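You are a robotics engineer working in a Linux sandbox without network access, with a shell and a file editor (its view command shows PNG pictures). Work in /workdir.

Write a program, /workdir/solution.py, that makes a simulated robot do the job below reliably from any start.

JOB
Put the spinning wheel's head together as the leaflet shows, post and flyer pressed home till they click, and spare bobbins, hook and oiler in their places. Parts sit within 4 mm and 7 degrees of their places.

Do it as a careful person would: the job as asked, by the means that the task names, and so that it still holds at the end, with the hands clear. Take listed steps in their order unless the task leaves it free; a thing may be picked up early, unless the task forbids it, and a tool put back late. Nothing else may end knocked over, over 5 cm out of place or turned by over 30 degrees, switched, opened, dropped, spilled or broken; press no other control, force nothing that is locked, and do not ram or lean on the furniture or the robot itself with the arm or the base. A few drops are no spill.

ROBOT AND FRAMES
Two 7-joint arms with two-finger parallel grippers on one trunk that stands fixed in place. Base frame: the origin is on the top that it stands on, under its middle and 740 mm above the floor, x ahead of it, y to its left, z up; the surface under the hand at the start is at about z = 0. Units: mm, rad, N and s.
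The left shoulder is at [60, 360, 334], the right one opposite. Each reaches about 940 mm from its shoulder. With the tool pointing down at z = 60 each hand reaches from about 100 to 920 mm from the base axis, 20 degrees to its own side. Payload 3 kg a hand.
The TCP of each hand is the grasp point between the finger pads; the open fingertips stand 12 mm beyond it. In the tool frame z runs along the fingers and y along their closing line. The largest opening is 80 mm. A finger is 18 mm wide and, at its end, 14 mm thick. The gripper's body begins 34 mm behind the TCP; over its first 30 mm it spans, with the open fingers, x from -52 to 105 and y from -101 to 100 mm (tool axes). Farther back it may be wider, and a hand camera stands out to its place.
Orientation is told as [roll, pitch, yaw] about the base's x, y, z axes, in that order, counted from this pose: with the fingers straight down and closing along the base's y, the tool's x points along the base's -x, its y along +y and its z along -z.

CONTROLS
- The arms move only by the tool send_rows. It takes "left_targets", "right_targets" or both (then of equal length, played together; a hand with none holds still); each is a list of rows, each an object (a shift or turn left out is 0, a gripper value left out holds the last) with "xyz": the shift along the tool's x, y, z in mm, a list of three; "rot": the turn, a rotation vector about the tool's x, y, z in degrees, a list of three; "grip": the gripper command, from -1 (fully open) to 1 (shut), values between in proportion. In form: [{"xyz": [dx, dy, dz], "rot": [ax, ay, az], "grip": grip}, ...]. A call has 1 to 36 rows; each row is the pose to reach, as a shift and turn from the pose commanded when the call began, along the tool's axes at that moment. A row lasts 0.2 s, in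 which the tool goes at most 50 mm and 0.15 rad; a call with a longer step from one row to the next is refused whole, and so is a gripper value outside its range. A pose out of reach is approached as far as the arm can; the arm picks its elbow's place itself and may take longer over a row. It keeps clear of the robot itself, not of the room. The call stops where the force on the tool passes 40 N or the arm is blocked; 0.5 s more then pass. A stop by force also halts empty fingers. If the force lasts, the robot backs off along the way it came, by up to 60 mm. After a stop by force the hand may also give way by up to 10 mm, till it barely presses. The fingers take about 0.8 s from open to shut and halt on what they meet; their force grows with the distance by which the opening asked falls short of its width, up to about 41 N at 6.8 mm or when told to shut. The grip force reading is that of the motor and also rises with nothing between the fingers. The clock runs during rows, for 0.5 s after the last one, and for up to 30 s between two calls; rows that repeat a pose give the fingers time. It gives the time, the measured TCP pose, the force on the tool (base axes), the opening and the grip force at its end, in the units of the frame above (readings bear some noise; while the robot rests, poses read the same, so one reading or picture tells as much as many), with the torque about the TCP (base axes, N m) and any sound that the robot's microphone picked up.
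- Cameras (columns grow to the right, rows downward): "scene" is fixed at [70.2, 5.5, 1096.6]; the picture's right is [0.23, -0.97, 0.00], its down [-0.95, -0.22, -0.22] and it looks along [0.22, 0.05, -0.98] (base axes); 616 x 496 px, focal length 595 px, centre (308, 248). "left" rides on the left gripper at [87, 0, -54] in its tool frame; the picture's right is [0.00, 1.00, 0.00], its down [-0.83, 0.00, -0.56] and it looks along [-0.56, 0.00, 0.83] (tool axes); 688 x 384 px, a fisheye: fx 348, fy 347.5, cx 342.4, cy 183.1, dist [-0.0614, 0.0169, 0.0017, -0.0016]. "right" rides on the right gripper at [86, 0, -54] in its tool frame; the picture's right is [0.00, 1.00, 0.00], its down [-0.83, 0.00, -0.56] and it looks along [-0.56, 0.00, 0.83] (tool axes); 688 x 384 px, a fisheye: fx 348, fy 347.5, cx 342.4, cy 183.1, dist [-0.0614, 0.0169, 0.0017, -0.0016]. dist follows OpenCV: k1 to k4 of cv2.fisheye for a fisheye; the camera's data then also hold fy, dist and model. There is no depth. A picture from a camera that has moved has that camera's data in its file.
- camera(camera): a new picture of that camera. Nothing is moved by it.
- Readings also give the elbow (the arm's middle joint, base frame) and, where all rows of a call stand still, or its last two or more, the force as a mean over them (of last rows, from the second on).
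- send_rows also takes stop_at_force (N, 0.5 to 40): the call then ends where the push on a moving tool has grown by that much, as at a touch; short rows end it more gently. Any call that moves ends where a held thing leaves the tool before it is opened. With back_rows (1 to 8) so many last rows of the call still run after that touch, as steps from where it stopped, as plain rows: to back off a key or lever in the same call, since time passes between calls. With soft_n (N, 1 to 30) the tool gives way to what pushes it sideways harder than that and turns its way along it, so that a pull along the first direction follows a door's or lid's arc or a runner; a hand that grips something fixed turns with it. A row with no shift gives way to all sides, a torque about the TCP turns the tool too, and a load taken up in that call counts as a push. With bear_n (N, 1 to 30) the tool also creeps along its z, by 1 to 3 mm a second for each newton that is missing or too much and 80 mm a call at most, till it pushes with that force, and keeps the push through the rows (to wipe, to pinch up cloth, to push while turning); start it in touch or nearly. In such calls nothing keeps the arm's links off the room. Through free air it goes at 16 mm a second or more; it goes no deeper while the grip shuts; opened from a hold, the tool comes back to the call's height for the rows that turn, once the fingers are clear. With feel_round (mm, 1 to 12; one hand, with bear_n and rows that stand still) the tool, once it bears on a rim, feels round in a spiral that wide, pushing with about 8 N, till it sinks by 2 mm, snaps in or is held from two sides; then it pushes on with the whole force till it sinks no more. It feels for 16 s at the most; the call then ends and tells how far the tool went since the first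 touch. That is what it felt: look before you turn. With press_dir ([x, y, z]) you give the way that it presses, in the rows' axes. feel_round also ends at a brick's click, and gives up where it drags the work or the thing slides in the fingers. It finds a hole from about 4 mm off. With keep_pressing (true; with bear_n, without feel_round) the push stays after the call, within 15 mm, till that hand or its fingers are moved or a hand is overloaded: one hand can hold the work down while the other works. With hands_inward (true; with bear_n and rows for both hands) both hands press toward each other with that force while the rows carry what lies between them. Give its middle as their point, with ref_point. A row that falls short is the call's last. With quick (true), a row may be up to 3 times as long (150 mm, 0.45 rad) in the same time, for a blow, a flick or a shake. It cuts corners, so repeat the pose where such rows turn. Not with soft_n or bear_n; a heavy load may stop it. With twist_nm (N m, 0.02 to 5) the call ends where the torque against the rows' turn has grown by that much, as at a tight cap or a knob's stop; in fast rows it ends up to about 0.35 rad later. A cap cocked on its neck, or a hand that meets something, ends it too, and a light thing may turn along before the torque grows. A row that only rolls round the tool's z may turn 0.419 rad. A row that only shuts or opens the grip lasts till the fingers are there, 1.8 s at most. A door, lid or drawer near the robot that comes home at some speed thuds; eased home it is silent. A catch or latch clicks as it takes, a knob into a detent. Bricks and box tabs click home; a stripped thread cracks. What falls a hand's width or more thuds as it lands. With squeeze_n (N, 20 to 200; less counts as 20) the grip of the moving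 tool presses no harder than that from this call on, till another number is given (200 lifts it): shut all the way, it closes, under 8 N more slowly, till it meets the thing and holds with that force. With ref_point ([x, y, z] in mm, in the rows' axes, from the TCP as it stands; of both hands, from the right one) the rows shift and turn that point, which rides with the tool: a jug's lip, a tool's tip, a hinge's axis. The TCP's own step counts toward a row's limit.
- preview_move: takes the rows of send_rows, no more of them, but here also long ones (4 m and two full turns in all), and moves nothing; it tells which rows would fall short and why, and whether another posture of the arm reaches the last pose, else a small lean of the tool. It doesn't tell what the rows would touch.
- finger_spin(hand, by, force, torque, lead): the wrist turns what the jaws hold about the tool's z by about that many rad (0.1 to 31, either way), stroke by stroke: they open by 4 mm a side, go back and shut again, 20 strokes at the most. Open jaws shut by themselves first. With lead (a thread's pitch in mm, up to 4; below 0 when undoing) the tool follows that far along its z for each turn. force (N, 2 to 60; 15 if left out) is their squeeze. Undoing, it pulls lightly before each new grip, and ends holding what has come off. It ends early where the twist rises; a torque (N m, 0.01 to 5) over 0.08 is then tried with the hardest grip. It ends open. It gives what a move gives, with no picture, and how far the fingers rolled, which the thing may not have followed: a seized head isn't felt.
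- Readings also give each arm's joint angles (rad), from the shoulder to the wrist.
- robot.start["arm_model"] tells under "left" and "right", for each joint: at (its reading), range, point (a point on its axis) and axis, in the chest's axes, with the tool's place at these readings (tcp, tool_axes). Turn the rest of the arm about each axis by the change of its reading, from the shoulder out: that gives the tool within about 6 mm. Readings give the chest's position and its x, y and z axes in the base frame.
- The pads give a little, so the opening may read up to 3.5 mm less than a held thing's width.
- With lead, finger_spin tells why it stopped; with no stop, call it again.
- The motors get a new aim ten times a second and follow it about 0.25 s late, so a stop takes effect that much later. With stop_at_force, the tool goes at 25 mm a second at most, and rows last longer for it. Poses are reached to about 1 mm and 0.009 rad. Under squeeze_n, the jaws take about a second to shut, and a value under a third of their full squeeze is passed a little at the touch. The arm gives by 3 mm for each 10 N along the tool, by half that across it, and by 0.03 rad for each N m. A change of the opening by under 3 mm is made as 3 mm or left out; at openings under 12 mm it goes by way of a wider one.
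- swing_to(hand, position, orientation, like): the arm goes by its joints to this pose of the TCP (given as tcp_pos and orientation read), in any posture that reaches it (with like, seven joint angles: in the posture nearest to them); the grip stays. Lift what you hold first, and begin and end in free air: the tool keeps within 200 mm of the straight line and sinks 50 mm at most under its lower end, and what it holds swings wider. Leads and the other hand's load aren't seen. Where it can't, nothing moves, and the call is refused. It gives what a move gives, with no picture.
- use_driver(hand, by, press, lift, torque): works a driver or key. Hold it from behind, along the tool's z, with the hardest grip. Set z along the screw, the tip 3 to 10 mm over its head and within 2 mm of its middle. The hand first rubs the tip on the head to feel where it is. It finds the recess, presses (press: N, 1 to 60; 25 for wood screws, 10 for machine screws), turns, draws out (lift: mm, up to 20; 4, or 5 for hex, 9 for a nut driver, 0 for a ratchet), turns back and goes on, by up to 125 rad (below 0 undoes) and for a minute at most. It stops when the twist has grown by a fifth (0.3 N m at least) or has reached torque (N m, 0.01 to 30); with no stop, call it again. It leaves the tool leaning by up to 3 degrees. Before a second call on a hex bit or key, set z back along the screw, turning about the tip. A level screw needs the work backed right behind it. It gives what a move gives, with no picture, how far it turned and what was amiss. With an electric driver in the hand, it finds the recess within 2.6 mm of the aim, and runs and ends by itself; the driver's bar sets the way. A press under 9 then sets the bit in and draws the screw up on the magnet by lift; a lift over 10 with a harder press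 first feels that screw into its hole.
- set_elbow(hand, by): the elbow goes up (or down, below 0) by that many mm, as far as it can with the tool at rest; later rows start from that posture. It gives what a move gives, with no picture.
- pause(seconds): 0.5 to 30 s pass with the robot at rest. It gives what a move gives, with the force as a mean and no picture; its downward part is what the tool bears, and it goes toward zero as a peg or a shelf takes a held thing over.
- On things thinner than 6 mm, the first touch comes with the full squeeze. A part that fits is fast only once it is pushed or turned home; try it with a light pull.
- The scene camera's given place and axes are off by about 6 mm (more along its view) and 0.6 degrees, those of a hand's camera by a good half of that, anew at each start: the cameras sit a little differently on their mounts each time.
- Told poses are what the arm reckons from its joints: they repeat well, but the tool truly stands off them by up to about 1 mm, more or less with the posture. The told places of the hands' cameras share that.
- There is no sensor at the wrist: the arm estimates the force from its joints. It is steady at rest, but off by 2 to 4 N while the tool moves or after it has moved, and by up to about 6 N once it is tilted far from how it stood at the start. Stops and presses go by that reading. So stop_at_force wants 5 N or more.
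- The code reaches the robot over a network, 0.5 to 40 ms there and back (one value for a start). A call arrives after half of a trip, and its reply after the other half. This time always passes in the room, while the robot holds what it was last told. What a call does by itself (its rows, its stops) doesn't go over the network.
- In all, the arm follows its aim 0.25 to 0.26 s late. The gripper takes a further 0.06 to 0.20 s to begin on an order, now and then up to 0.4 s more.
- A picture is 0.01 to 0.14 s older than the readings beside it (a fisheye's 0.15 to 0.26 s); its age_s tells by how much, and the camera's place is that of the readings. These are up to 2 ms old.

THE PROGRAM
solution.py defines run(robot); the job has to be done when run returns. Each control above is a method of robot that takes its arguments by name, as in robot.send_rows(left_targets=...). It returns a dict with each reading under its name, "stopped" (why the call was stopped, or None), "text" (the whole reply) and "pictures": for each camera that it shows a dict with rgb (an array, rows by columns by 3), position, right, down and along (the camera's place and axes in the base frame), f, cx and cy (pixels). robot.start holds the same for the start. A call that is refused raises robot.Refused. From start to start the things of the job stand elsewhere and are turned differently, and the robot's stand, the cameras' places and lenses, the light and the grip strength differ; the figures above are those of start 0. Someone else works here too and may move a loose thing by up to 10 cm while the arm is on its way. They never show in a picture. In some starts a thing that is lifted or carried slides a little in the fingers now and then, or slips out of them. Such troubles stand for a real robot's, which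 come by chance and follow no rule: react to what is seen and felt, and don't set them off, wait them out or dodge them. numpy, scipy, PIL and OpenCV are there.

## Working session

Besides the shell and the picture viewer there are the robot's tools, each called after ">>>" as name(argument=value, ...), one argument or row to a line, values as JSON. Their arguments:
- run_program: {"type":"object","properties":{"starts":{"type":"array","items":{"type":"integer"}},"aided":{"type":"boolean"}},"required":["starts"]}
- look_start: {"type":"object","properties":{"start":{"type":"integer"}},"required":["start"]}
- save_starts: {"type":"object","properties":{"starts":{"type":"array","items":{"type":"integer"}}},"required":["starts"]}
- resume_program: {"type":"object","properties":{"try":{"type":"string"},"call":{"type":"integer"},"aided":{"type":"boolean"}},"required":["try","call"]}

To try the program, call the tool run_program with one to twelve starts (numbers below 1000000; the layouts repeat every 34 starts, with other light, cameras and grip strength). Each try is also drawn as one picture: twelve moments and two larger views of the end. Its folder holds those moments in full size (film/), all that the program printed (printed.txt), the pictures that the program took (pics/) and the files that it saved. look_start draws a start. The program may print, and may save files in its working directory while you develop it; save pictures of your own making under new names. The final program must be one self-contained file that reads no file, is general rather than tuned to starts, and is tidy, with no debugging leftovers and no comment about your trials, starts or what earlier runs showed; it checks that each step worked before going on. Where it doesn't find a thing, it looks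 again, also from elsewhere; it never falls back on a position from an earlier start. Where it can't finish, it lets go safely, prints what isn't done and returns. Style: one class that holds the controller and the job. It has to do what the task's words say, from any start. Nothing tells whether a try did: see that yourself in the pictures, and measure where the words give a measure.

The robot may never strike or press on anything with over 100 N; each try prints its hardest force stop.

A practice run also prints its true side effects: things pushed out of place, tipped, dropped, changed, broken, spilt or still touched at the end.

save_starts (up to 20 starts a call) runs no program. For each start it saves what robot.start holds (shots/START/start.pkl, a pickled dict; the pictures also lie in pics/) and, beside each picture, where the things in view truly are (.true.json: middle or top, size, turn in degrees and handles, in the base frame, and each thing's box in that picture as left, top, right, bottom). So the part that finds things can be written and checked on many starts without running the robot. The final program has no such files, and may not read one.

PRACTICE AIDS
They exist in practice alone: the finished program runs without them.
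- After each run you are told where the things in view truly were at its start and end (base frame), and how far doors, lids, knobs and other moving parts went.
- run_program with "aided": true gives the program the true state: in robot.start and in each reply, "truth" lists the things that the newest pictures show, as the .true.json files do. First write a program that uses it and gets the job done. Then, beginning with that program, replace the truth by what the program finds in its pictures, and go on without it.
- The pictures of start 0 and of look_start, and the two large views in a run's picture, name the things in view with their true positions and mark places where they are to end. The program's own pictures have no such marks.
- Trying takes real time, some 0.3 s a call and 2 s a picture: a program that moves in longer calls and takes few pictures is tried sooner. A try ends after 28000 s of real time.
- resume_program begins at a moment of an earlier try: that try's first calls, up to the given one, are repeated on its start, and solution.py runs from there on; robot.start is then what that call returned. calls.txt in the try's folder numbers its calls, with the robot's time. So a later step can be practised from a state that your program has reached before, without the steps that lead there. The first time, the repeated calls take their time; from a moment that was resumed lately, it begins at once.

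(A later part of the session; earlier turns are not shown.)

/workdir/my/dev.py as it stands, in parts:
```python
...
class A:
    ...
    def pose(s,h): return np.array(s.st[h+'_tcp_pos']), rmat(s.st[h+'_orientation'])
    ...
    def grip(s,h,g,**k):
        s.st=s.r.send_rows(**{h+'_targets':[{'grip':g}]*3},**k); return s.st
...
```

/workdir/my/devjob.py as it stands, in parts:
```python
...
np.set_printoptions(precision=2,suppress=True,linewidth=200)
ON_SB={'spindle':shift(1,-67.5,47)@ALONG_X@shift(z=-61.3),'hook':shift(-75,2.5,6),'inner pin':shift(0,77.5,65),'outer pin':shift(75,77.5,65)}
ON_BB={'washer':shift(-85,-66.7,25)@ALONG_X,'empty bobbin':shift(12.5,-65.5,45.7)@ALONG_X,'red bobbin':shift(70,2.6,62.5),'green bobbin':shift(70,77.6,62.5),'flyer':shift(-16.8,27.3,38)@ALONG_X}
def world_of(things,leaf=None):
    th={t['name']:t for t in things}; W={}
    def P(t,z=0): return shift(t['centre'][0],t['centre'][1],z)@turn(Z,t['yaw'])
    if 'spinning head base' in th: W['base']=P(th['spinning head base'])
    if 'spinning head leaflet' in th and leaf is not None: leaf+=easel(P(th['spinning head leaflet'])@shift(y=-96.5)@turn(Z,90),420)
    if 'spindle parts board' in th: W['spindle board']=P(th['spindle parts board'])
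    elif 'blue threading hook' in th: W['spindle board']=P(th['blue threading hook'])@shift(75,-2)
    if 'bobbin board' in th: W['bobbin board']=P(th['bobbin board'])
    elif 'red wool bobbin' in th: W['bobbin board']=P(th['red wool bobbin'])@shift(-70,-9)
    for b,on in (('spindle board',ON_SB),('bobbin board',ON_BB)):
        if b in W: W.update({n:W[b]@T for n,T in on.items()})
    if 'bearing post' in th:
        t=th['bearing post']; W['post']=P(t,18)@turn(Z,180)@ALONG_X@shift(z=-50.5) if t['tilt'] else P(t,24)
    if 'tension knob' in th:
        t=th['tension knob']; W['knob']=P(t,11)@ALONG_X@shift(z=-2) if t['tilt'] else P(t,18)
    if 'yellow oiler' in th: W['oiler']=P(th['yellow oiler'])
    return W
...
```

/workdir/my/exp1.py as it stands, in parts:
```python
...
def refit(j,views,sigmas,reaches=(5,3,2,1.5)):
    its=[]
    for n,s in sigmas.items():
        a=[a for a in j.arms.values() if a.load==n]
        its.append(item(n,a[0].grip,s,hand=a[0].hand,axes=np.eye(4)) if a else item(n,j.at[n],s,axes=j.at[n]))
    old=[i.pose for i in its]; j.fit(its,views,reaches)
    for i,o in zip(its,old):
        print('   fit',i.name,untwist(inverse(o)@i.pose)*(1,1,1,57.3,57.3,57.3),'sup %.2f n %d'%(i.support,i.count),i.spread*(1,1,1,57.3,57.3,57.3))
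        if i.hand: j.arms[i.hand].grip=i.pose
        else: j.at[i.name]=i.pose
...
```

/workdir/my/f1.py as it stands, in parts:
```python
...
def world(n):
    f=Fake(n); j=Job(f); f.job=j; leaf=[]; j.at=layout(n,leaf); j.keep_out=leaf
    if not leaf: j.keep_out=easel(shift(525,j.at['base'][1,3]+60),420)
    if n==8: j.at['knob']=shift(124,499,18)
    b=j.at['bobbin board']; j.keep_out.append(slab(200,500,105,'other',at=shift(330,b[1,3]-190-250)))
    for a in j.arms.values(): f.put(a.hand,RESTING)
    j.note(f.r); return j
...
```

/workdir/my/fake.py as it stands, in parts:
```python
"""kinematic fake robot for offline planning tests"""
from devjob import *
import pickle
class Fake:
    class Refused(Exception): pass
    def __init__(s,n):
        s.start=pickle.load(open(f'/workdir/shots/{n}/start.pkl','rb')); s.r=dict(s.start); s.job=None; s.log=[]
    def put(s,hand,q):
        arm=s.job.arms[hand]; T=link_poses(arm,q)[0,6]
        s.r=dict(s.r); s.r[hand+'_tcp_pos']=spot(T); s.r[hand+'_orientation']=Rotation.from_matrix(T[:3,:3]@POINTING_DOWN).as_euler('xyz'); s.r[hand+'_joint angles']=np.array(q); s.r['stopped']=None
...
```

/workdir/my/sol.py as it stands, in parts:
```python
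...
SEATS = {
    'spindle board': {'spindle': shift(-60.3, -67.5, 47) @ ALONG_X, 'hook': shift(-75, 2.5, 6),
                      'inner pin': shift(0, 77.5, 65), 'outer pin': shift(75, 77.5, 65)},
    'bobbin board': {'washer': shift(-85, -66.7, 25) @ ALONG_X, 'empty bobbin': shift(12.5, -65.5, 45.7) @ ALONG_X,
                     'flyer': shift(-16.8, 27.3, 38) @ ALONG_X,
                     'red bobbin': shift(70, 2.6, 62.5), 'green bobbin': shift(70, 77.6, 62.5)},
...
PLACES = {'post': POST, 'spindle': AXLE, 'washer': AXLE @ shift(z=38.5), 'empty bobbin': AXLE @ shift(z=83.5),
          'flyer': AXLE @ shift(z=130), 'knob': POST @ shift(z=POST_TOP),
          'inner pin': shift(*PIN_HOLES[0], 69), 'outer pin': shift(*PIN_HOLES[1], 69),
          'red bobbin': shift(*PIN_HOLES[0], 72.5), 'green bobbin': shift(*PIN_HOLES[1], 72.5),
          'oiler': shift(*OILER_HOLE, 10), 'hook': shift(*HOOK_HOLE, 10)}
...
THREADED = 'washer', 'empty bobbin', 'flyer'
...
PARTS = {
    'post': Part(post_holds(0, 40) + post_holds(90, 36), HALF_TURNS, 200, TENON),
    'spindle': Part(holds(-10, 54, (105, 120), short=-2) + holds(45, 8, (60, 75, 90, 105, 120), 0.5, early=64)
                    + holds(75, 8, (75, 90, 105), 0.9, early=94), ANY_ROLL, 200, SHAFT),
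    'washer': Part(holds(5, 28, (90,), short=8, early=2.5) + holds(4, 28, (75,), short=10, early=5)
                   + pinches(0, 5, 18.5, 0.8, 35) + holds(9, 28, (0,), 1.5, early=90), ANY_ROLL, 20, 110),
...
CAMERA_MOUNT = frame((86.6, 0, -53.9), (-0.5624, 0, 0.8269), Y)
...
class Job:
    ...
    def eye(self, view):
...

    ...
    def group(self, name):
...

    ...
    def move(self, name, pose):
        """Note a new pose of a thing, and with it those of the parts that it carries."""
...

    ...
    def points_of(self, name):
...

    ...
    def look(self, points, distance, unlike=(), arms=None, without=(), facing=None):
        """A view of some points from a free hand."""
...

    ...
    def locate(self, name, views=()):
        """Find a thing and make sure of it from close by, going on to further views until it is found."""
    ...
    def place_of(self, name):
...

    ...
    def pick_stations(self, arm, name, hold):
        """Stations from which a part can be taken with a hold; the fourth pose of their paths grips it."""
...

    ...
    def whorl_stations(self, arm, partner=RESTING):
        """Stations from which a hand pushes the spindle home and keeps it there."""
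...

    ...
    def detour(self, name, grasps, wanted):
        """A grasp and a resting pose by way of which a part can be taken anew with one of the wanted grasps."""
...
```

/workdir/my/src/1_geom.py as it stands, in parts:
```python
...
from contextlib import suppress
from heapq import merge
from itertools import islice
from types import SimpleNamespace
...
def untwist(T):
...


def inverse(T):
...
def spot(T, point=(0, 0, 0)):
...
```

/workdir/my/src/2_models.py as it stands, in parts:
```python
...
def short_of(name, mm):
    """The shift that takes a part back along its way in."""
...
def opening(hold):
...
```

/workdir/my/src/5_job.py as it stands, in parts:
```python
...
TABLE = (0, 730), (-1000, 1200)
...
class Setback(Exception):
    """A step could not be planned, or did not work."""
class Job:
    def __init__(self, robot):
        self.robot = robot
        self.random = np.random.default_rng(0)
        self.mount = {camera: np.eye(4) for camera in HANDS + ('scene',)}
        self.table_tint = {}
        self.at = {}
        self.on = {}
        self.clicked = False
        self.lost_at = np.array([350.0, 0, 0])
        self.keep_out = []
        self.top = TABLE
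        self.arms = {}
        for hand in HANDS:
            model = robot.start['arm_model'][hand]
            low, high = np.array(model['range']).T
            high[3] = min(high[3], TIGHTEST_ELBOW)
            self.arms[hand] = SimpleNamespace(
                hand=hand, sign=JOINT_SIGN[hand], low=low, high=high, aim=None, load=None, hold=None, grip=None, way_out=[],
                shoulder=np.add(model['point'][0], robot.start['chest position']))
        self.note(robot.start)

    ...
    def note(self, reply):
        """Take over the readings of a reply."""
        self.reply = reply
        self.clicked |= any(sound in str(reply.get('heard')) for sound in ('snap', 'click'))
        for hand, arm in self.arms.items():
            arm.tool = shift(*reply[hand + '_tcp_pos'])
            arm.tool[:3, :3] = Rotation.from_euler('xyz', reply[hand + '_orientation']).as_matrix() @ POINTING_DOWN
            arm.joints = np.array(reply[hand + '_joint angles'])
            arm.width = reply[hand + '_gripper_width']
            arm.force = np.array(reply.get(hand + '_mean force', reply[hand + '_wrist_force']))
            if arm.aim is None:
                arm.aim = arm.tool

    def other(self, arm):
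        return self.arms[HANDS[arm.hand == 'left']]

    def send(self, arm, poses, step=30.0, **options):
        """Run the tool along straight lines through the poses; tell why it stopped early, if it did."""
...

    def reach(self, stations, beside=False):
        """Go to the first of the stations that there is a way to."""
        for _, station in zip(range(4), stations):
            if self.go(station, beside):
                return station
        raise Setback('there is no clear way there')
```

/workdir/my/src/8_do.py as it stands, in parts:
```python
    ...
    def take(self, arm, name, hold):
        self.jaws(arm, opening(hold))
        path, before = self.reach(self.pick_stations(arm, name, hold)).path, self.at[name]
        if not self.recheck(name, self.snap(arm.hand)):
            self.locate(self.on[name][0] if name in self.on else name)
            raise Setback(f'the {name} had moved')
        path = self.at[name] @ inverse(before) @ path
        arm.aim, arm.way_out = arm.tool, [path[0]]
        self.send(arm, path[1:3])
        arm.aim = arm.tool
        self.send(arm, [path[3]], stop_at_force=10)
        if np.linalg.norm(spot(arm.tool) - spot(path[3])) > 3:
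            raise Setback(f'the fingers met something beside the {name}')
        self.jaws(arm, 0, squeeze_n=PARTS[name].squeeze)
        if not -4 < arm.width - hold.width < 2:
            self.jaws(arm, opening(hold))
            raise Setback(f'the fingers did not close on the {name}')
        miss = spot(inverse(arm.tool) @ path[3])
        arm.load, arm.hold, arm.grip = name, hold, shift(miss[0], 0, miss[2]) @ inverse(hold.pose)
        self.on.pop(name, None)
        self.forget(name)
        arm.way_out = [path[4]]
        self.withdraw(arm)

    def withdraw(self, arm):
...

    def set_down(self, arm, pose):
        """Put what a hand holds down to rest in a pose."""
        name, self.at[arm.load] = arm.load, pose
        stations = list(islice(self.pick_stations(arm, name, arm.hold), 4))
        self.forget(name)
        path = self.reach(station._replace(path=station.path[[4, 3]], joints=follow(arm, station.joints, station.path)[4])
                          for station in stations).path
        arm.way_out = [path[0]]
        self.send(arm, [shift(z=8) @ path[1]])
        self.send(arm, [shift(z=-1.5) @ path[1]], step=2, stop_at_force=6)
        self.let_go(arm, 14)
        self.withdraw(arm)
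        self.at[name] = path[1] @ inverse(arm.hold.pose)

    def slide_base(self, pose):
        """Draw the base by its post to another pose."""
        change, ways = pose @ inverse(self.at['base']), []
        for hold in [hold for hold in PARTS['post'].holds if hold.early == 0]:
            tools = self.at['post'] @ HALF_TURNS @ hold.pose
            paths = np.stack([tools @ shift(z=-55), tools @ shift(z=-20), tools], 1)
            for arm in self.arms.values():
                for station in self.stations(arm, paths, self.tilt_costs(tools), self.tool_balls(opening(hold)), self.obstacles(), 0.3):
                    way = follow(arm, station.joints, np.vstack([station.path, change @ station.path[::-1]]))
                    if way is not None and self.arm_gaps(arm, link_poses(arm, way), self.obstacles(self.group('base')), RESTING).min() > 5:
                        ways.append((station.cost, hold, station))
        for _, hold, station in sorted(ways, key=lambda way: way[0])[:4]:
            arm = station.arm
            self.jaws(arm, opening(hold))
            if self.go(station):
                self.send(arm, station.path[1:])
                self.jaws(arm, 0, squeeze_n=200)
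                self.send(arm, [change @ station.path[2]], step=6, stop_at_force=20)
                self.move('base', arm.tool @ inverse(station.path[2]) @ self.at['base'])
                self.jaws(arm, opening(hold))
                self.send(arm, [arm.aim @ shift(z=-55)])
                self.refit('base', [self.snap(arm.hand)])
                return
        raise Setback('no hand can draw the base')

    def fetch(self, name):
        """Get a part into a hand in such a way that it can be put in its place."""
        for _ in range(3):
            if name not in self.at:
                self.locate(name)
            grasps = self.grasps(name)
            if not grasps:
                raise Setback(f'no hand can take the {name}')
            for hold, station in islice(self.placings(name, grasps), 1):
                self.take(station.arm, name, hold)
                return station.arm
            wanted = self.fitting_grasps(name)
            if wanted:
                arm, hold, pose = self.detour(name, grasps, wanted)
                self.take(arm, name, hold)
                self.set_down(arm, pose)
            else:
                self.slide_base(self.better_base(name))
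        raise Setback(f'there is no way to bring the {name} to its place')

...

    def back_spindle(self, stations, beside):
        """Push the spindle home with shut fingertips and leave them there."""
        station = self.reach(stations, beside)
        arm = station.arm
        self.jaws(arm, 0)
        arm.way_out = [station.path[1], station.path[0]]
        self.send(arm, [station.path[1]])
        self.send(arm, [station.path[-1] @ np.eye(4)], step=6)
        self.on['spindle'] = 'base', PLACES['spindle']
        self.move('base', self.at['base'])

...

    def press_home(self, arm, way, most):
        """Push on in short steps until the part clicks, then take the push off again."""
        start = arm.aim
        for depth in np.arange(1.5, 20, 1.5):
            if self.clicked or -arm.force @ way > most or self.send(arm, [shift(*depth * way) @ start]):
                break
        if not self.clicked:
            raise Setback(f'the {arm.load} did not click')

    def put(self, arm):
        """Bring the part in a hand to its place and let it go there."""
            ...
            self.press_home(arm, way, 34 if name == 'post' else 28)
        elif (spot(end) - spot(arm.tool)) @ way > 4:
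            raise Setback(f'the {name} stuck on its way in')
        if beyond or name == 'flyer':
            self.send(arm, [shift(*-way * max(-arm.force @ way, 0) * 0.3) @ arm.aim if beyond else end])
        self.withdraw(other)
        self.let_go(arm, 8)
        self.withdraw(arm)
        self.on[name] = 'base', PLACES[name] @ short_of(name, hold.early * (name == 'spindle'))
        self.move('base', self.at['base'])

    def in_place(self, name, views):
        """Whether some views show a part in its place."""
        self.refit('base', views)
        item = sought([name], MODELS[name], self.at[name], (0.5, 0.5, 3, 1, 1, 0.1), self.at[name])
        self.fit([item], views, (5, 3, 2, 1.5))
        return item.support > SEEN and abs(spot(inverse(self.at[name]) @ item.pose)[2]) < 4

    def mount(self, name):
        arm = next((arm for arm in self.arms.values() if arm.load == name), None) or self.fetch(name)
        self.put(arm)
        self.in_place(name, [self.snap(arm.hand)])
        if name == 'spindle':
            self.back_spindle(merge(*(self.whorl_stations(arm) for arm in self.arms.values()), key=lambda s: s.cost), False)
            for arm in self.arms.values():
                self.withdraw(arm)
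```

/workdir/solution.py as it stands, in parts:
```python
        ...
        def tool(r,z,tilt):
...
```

```bash
cd /workdir/my; python3 - <<'P'
import re
def sub(f,a,b,n=1):
    s=open(f).read(); assert s.count(a)>=1,(f,a); open(f,'w').write(s.replace(a,b) if n==0 else s.replace(a,b,n))
sub('src/5_job.py','''            if arm.aim is None:
                arm.aim = arm.tool
''','''            if arm.aim is None:
                arm.aim = arm.tool
        for arm in self.arms.values():
            if arm.load and arm.width < max(arm.hold.width - 6, 0.4 * arm.hold.width):
                name, arm.load, self.lost_at = arm.load, None, spot(arm.tool)
                raise Setback(f'the {name} slipped out of the fingers')
''')
sub('src/5_job.py','''    def reach(self, stations, beside=False):
        """Go to the first of the stations that there is a way to."""
        for _, station in zip(range(4), stations):
''','''    def reach(self, stations, beside=False, width=None):
        """Go to the first of the stations that there is a way to, with the jaws at a width."""
        for station in islice(stations, 4):
            if width is not None and abs(station.arm.width - width) > 3:
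                self.jaws(station.arm, width)
''')
sub('src/5_job.py',"        self.top = TABLE\n","        self.top = TABLE\n        self.first_base = None\n")
sub('src/8_do.py','''        self.jaws(arm, opening(hold))
        path, before = self.reach(self.pick_stations(arm, name, hold)).path, self.at[name]
''','''        path, before = self.reach(self.pick_stations(arm, name, hold), width=opening(hold)).path, self.at[name]
''')
sub('src/8_do.py','''        station = self.reach(stations, beside)
        arm = station.arm
        self.jaws(arm, 0)
''','''        station = self.reach(stations, beside, 0)
        arm = station.arm
''')
sub('src/8_do.py',"[station.path[-1] @ np.eye(4)]","[station.path[-1]]")
sub('src/8_do.py','''        self.on[name] = 'base', PLACES[name] @ short_of(name, hold.early * (name == 'spindle'))
        self.move('base', self.at['base'])
''','''        on_axle = name in ('spindle', *THREADED)
        for part in THREADED[:THREADED.index(name)] if name in THREADED else ():
            if spot(inverse(PLACES[part]) @ self.on[part][1])[2] > hold.early:
                self.on[part] = 'base', PLACES[part] @ short_of(part, hold.early)
        self.on[name] = 'base', PLACES[name] @ short_of(name, hold.early * on_axle)
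        self.move('base', self.at['base'])
''')
s=open('src/8_do.py').read()
i=s.index('    def mount(self, name):')
s=s[:i]+'''    def confirm(self, name, arm):
        """Make sure that a part is where it was put, looking again from elsewhere if need be."""
        views = [self.snap(arm.hand)]
        for _ in range(2):
            if self.in_place(name, views[-1:]):
                return
            with suppress(Setback):
                views.append(self.look(self.points_of(name), 200, views, without=[name]))
        if not self.in_place(name, views[-1:]):
            self.locate(name)
            raise Setback(f'the {name} did not stay in its place')

    def assemble(self, name):
        arm = next((arm for arm in self.arms.values() if arm.load == name), None) or self.fetch(name)
        self.put(arm)
        self.confirm(name, arm)

    def seat_spindle(self):
        """Push the spindle home, if it stands out."""
        if spot(inverse(PLACES['spindle']) @ self.on['spindle'][1])[2] < -1:
            self.back_spindle(merge(*(self.whorl_stations(arm) for arm in self.arms.values()), key=lambda s: s.cost), False)
            self.draw_back()

    # ------------------------------------------------------------ the whole job

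    def draw_back(self):
        for arm in self.arms.values():
            with suppress(Setback):
                self.withdraw(arm)

    def lay_aside(self):
        """Set down whatever the hands hold."""
        for arm in self.arms.values():
            if arm.load:
                self.set_down(arm, self.detour(arm.load, [(0, arm, arm.hold)], [])[2])

    def see_to(self, name):
        """Put one part in its place; after a setback try again, in time with a fresh grip."""
        for attempt in range(6):
            try:
                if attempt in (2, 4):
                    self.lay_aside()
                if self.on.get(name, ('',))[0] != 'base':
                    self.assemble(name)
                if 'spindle' in self.group('base'):
                    self.seat_spindle()
                return
            except (Setback, self.robot.Refused) as trouble:
                print(f'Setback with the {name}: {trouble}.')
                self.draw_back()
        raise Setback(f'the {name} could not be put in its place')

    def work(self):
        try:
            self.survey()
            self.first_base = self.at['base']
            for name in PARTS:
                self.see_to(name)
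        except (Setback, self.robot.Refused) as trouble:
            print(f'Stopped: {trouble}.')
        for step in [self.draw_back, self.lay_aside] + [partial(self.park, arm) for arm in self.arms.values()]:
            with suppress(Setback, self.robot.Refused):
                step()
        missing = [name for name in PARTS if name not in self.group('base')]
        print('Not done: ' + ', '.join(missing) + '.' if missing else 'The head is put together.')


def run(robot):
    Job(robot).work()
'''
open('src/8_do.py','w').write(s)
sub('src/1_geom.py','from heapq import merge\n','from functools import partial\nfrom heapq import merge\n')
P
cat > log.py <<'P'
"""dev subclass with step logging"""
from devjob import *
import functools, traceback
TRUE={'base':'spinning head base','post':'bearing post','spindle':'whorl spindle','washer':'leather washer','empty bobbin':'empty bobbin','flyer':'wooden flyer','knob':'tension knob','inner pin':'steel bobbin pin','outer pin':'steel bobbin pin','red bobbin':'red wool bobbin','green bobbin':'green wool bobbin','oiler':'yellow oiler','hook':'blue threading hook','spindle board':'spindle parts board','bobbin board':'bobbin board'}
MID={'base':15,'post':52.5,'spindle':61,'flyer':-20,'knob':2,'hook':54,'oiler':40,'spindle board':25,'bobbin board':18}
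def f1(v): return '('+' '.join('%.1f'%x for x in np.ravel(v))+')'
def d6(T): return f1(untwist(T)*(1,1,1,57.3,57.3,57.3))
class Log(Dev):
    def __init__(s,robot):
        s.dbg_found=[]; s.depth=0; s.truth={}; s.calls=0
        super().__init__(robot)
    def say(s,*a):
        print('%5.0f #%d v%d'%(s.reply.get('clock',0),sum(v[0] for v in s.robot.t.values()),len(s.views)-1),' '*s.depth,*a,flush=True)
    def snap(s,camera):
        n=len(s.robot.truths); v=super().snap(camera); v.truth=s.robot.truths[-1] if len(s.robot.truths)>n else []; v.on=dict(s.on); v.keep_out=list(s.keep_out); return v
    def err(s,name,T=None):
        """belief minus truth from the last views"""
        T=s.at.get(name) if T is None else T
        if T is None: return ''
        p=spot(T,(0,0,MID.get(name,0)))
        for v in s.views[::-1][:3]:
            c=[t for t in v.truth if t['name']==TRUE[name]]
            if c:
                t=min(c,key=lambda t:np.linalg.norm(p-t['centre']))
                return 'err%s tilt %d'%(f1(p-t['centre']),t['tilt'])+(' dyaw %.1f'%((np.degrees(np.arctan2(T[1,0],T[0,0]))-t['yaw']+180)%360-180) if name not in PARTS else '')
        return ''
    def note(s,reply):
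        if reply.get('stopped') or reply.get('heard'):
            s.reply=reply; s.say('   !',str(reply.get('stopped'))[:150],reply.get('heard') or '','F',f1(reply['left_wrist_force']),f1(reply['right_wrist_force']))
        super().note(reply)
    def fit(s,items,views,*a,**k):
        old=[i.pose for i in items]; super().fit(items,views,*a,**k)
        if not s.quiet:
            for i,o in zip(items,old): s.say('fit',i.names[0],d6(inverse(i.axes)@i.pose@inverse(o)@i.axes),'sup %.2f n %d'%(i.support,i.count),s.err(i.names[0],s.arms[i.hand].tool@i.pose if i.hand else i.pose))
    quiet=False
    def find(s,name,views,area=None):
        s.quiet=True; s.dbg_found=[]
        try: r=super().find(name,views,area)
        finally: s.quiet=False
        s.say('find',name,len(views),'%.2f'%r,f1(spot(s.at[name])) if name in s.at else '',s.err(name),' '.join('%.2f'%x for x in sorted([i.rating for _,i in s.dbg_found])[::-1][1:4])); return r
    def take(s,arm,name,hold):
        s.tag=name; s.say('TAKE',name,arm.hand,'hold',[h is hold for h in PARTS[name].holds].index(True),f1(hold.pose[:3,3]),f1(hold.pose[:3,2]),hold.width,hold.early)
        super().take(arm,name,hold); s.say('took w %.1f'%arm.width,d6(arm.grip@hold.pose))
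    def enter(s,arm,roll,offsets):
        r=super().enter(arm,roll,offsets); s.say('enter',len(offsets),r is not None,'F',f1(arm.force)); return r
    def let_go(s,arm,clear):
        name=arm.load; s.say('let go',name,'F',f1(arm.force),'w %.1f'%arm.width,'rel',f1(spot(inverse(s.place_of(name))@arm.tool@arm.grip))); super().let_go(arm,clear)
    def in_place(s,name,views):
        r=super().in_place(name,views); s.say('in_place',name,r); return r
    def work(s):
        try: super().work()
        except Exception: traceback.print_exc(file=sys.stdout)
        finally: s.save()
def traced(name):
    def f(s,*a,**k):
        s.say(name.upper(),*[getattr(x,'hand',x) if not isinstance(x,np.ndarray) else f1(spot(x) if x.shape==(4,4) else x) for x in a if isinstance(x,(str,SimpleNamespace,np.ndarray))]); s.depth+=1
        try: return getattr(super(Log,s),name)(*a,**k)
        finally: s.depth-=1
    setattr(Log,name,f)
for n in ('locate','put','set_down','slide_base','back_spindle','observe','press_home','see_to','better_base','detour'): traced(n)
P
cat > dry.py <<'P'
"""dry run of the planning and the steps on the kinematic fake: dry.py n,n [v]"""
from log import *
from fake import Fake
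import f1 as F
class Dry(Log):
    def __init__(s,n):
        f=Fake(n); s.n=n; super().__init__(f); f.job=s
    def say(s,*a):
        if V: print('%4.0f'%time.process_time(),len(s.robot.r.log),*a,flush=True)
    def snap(s,camera):
        s.robot.r.log.append(('snap',)); return SimpleNamespace(camera=camera,told=s.arms[camera].tool@CAMERA_MOUNT,tools={h:a.tool for h,a in s.arms.items()})
    def fit(s,items,views,*a,**k):
        for i in items: i.support,i.count=.8,200
    def survey(s):
        w=F.world(s.n); s.at,s.keep_out,s.top=w.at,w.keep_out,w.top; s.on={p:(b,T) for b,seats in SEATS.items() for p,T in seats.items()}
    def take(s,arm,name,hold): s.w=hold.width-.5; super().take(arm,name,hold)
    def jaws(s,arm,width,**k): super().jaws(arm,s.w if 'squeeze_n' in k else width)
    def press_home(s,*a): pass
    def save(s): pass
if __name__=='__main__':
    V=len(sys.argv)>2
    for n in map(int,sys.argv[1].split(',')):
        t=time.process_time(); print('==',n); j=Dry(n); j.work(); L=[l[0] for l in j.robot.r.log]
        print('   ',n,{k:L.count(k) for k in set(L)},'cpu %.0f'%(time.process_time()-t),flush=True)
P
cat f1.py; ./build.sh
```

```text
from devjob import *
from fake import Fake
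def world(n):
    f=Fake(n); j=Job(f); f.job=j; leaf=[]; j.at=layout(n,leaf); j.keep_out=leaf
    if not leaf: j.keep_out=easel(shift(525,j.at['base'][1,3]+60),420)
    if n==8: j.at['knob']=shift(124,499,18)
    b=j.at['bobbin board']; j.keep_out.append(slab(200,500,105,'other',at=shift(330,b[1,3]-190-250)))
    for a in j.arms.values(): f.put(a.hand,RESTING)
    j.note(f.r); return j
if __name__=='__main__':
  for n in map(int,sys.argv[1].split(',')):
    j=world(n); b=j.at['base']; t=time.time(); print('%2d (%d,%d,%d)'%(n,b[0,3],b[1,3],np.degrees(np.arctan2(b[1,0],b[0,0]))),end=' ')
    for name,part in PARTS.items():
        if name in j.at:
            out=''
            for arm in j.arms.values():
                pk=[next(j.pick_stations(arm,name,h),None) is not None for h in part.holds]
                pl=[h.early is not None and next(j.place_stations(arm,name,h,inverse(h.pose)),None) is not None for h in part.holds]
                both_=sum(a and b for a,b in zip(pk,pl))
                out+=arm.hand[0].upper() if both_ else ('x' if any(pk) and any(pl) else 'p' if any(pk) else 'q' if any(pl) else '-')
            print(name[:2]+name.split()[-1][0]*(' ' in name)+':'+out+('!' if out==out.lower() else ''),end=' ')
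        j.at[name]=j.place_of(name)
    print('%.0fs'%(time.time()-t),flush=True)
```

```bash
cd /workdir/my; export OMP_NUM_THREADS=1 OPENBLAS_NUM_THREADS=1; timeout 500 python3 dry.py 0 v 2>&1 | grep -v ' fit ' | cut -c1-150 | tail -90
```

```text
   1 0 SEE_TO post
   2 0 TAKE post left hold 6 (0.0 0.0 110.0) (0.7 0.0 -0.7) 40 0.0
   2 7 took w 39.5 (-0.3 0.0 0.1 0.0 0.0 0.0)
   2 7 PUT left
   3 12 enter 1 True F (0.0 0.0 0.0)
   3 14 let go post F (0.0 0.0 0.0) w 39.5 rel (0.1 -0.1 -3.0)
   3 17 in_place post True
   3 17 SEE_TO spindle
   3 17 TAKE spindle right hold 16 (0.0 0.0 75.0) (-1.0 0.0 -0.0) 8 94
   3 27 took w 7.5 (-0.2 0.0 -0.0 0.0 0.0 0.0)
   3 27 PUT right
   4 34 enter 1 True F (0.0 0.0 0.0)
   4 35 let go spindle F (0.0 0.0 0.0) w 7.5 rel (0.0 0.2 -94.0)
   4 38 in_place spindle True
   4 38 BACK_SPINDLE
   4 44 SEE_TO washer
   5 44 TAKE washer left hold 2 (9.7 0.0 6.6) (-1.0 0.0 -0.3) 28 5
   5 57 took w 27.5 (0.0 0.0 0.0 0.0 0.0 0.0)
   5 57 PUT left
   6 59 BACK_SPINDLE
   6 69 enter 1 True F (0.0 0.0 0.0)
   6 71 let go washer F (0.0 0.0 0.0) w 27.5 rel (-0.0 -0.2 5.0)
   6 74 in_place washer True
   6 74 SEE_TO empty bobbin
  16 74 TAKE empty bobbin left hold 0 (0.0 0.0 0.0) (-1.0 0.0 -0.0) 20.6 0.0
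  17 83 took w 20.1 (-0.2 0.0 -0.0 0.0 0.0 0.0)
  17 83 PUT left
  26 85 BACK_SPINDLE
  26 89 enter 1 True F (0.0 0.0 0.0)
  26 90 let go empty bobbin F (0.0 0.0 0.0) w 20.1 rel (-0.0 -0.1 -0.0)
  26 93 in_place empty bobbin True
  26 93 SEE_TO flyer
  26 93 TAKE flyer left hold 14 (3.9 -0.7 32.3) (-1.0 0.2 0.2) 16 0.0
  27 100 took w 15.5 (0.2 -0.0 -0.1 0.0 0.0 0.0)
  27 100 PUT left
  27 102 BACK_SPINDLE
  27 111 enter 1 True F (0.0 0.0 0.0)
  27 114 let go flyer F (0.0 0.0 0.0) w 15.5 rel (0.0 -0.2 -0.1)
  27 117 in_place flyer True
  27 117 SEE_TO knob
  28 117 TAKE knob right hold 4 (0.0 0.0 17.0) (0.5 0.0 -0.9) 22 0.0
  29 128 took w 21.5 (0.0 0.0 0.0 0.0 0.0 0.0)
  29 128 PUT right
  29 135 enter 1 True F (0.0 0.0 0.0)
  29 137 let go knob F (0.0 0.0 0.0) w 21.5 rel (0.1 0.1 -3.0)
  29 140 in_place knob True
  29 140 SEE_TO inner pin
  31 140 TAKE inner pin right hold 2 (0.0 0.0 48.0) (0.3 0.0 -1.0) 8 0.0
  31 147 took w 7.5 (-0.1 0.0 -0.1 0.0 0.0 0.0)
  31 147 PUT right
  32 153 enter 1 True F (0.0 0.0 0.0)
  32 155 let go inner pin F (0.0 0.0 0.0) w 7.5 rel (0.3 0.0 -3.0)
  32 158 in_place inner pin True
  32 158 SEE_TO outer pin
  35 158 TAKE outer pin left hold 3 (0.0 0.0 48.0) (-0.5 0.0 -0.9) 8 0.0
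  35 165 took w 7.5 (-0.3 0.0 0.1 0.0 0.0 0.0)
  35 165 PUT left
  35 174 enter 1 True F (0.0 0.0 0.0)
  35 176 let go outer pin F (0.0 0.0 0.0) w 7.5 rel (0.1 -0.1 -3.0)
  35 179 in_place outer pin True
  35 179 SEE_TO red bobbin
  37 179 TAKE red bobbin left hold 0 (-0.0 0.0 42.0) (0.0 0.0 -1.0) 52 0.0
  37 186 took w 51.5 (-0.2 0.0 -0.0 0.0 0.0 0.0)
  37 186 PUT left
  37 191 enter 1 True F (0.0 0.0 0.0)
  37 193 let go red bobbin F (0.0 0.0 0.0) w 51.5 rel (0.3 -0.1 -2.9)
  37 196 in_place red bobbin True
  37 196 SEE_TO green bobbin
  39 196 TAKE green bobbin left hold 1 (0.8 0.0 41.9) (-0.3 0.0 -1.0) 52 0.0
  39 203 took w 51.5 (0.3 0.0 -0.1 0.0 0.0 0.0)
  39 203 PUT left
  39 208 enter 1 True F (0.0 0.0 0.0)
  39 210 let go green bobbin F (0.0 0.0 0.0) w 51.5 rel (0.2 -0.1 -3.0)
  39 213 in_place green bobbin True
  39 213 SEE_TO oiler
  41 213 TAKE oiler left hold 1 (0.0 0.0 50.0) (-0.3 0.0 -1.0) 24 0.0
  41 221 took w 23.5 (-0.3 0.0 0.0 0.0 0.0 0.0)
  41 221 PUT left
  42 226 enter 1 True F (0.0 0.0 0.0)
  42 228 let go oiler F (0.0 0.0 0.0) w 23.5 rel (0.1 -0.1 -3.0)
  42 231 in_place oiler True
  42 231 SEE_TO hook
  43 231 TAKE hook left hold 10 (3.2 0.0 49.8) (-0.6 0.0 -0.8) 14 12
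  43 239 took w 13.5 (-0.4 0.0 0.1 0.0 0.0 0.0)
  43 239 PUT left
  44 244 enter 1 True F (0.0 0.0 0.0)
  44 245 let go hook F (0.0 0.0 0.0) w 13.5 rel (0.1 -0.1 12.0)
  44 248 in_place hook True
The head is put together.
    0 {'rows': 135, 'snap': 40, 'swing': 76} cpu 43
```

```bash
cd /workdir; cat > solution.py <<'P'
import sys; sys.path.insert(0,'/workdir/my')
from log import *
def run(robot):
    Log(robot).work()
P
cd my; export OMP_NUM_THREADS=1 OPENBLAS_NUM_THREADS=1; nohup python3 dry.py $(seq -s, 1 33) > dry1.txt 2>&1 &
```

```text
(no output)
```

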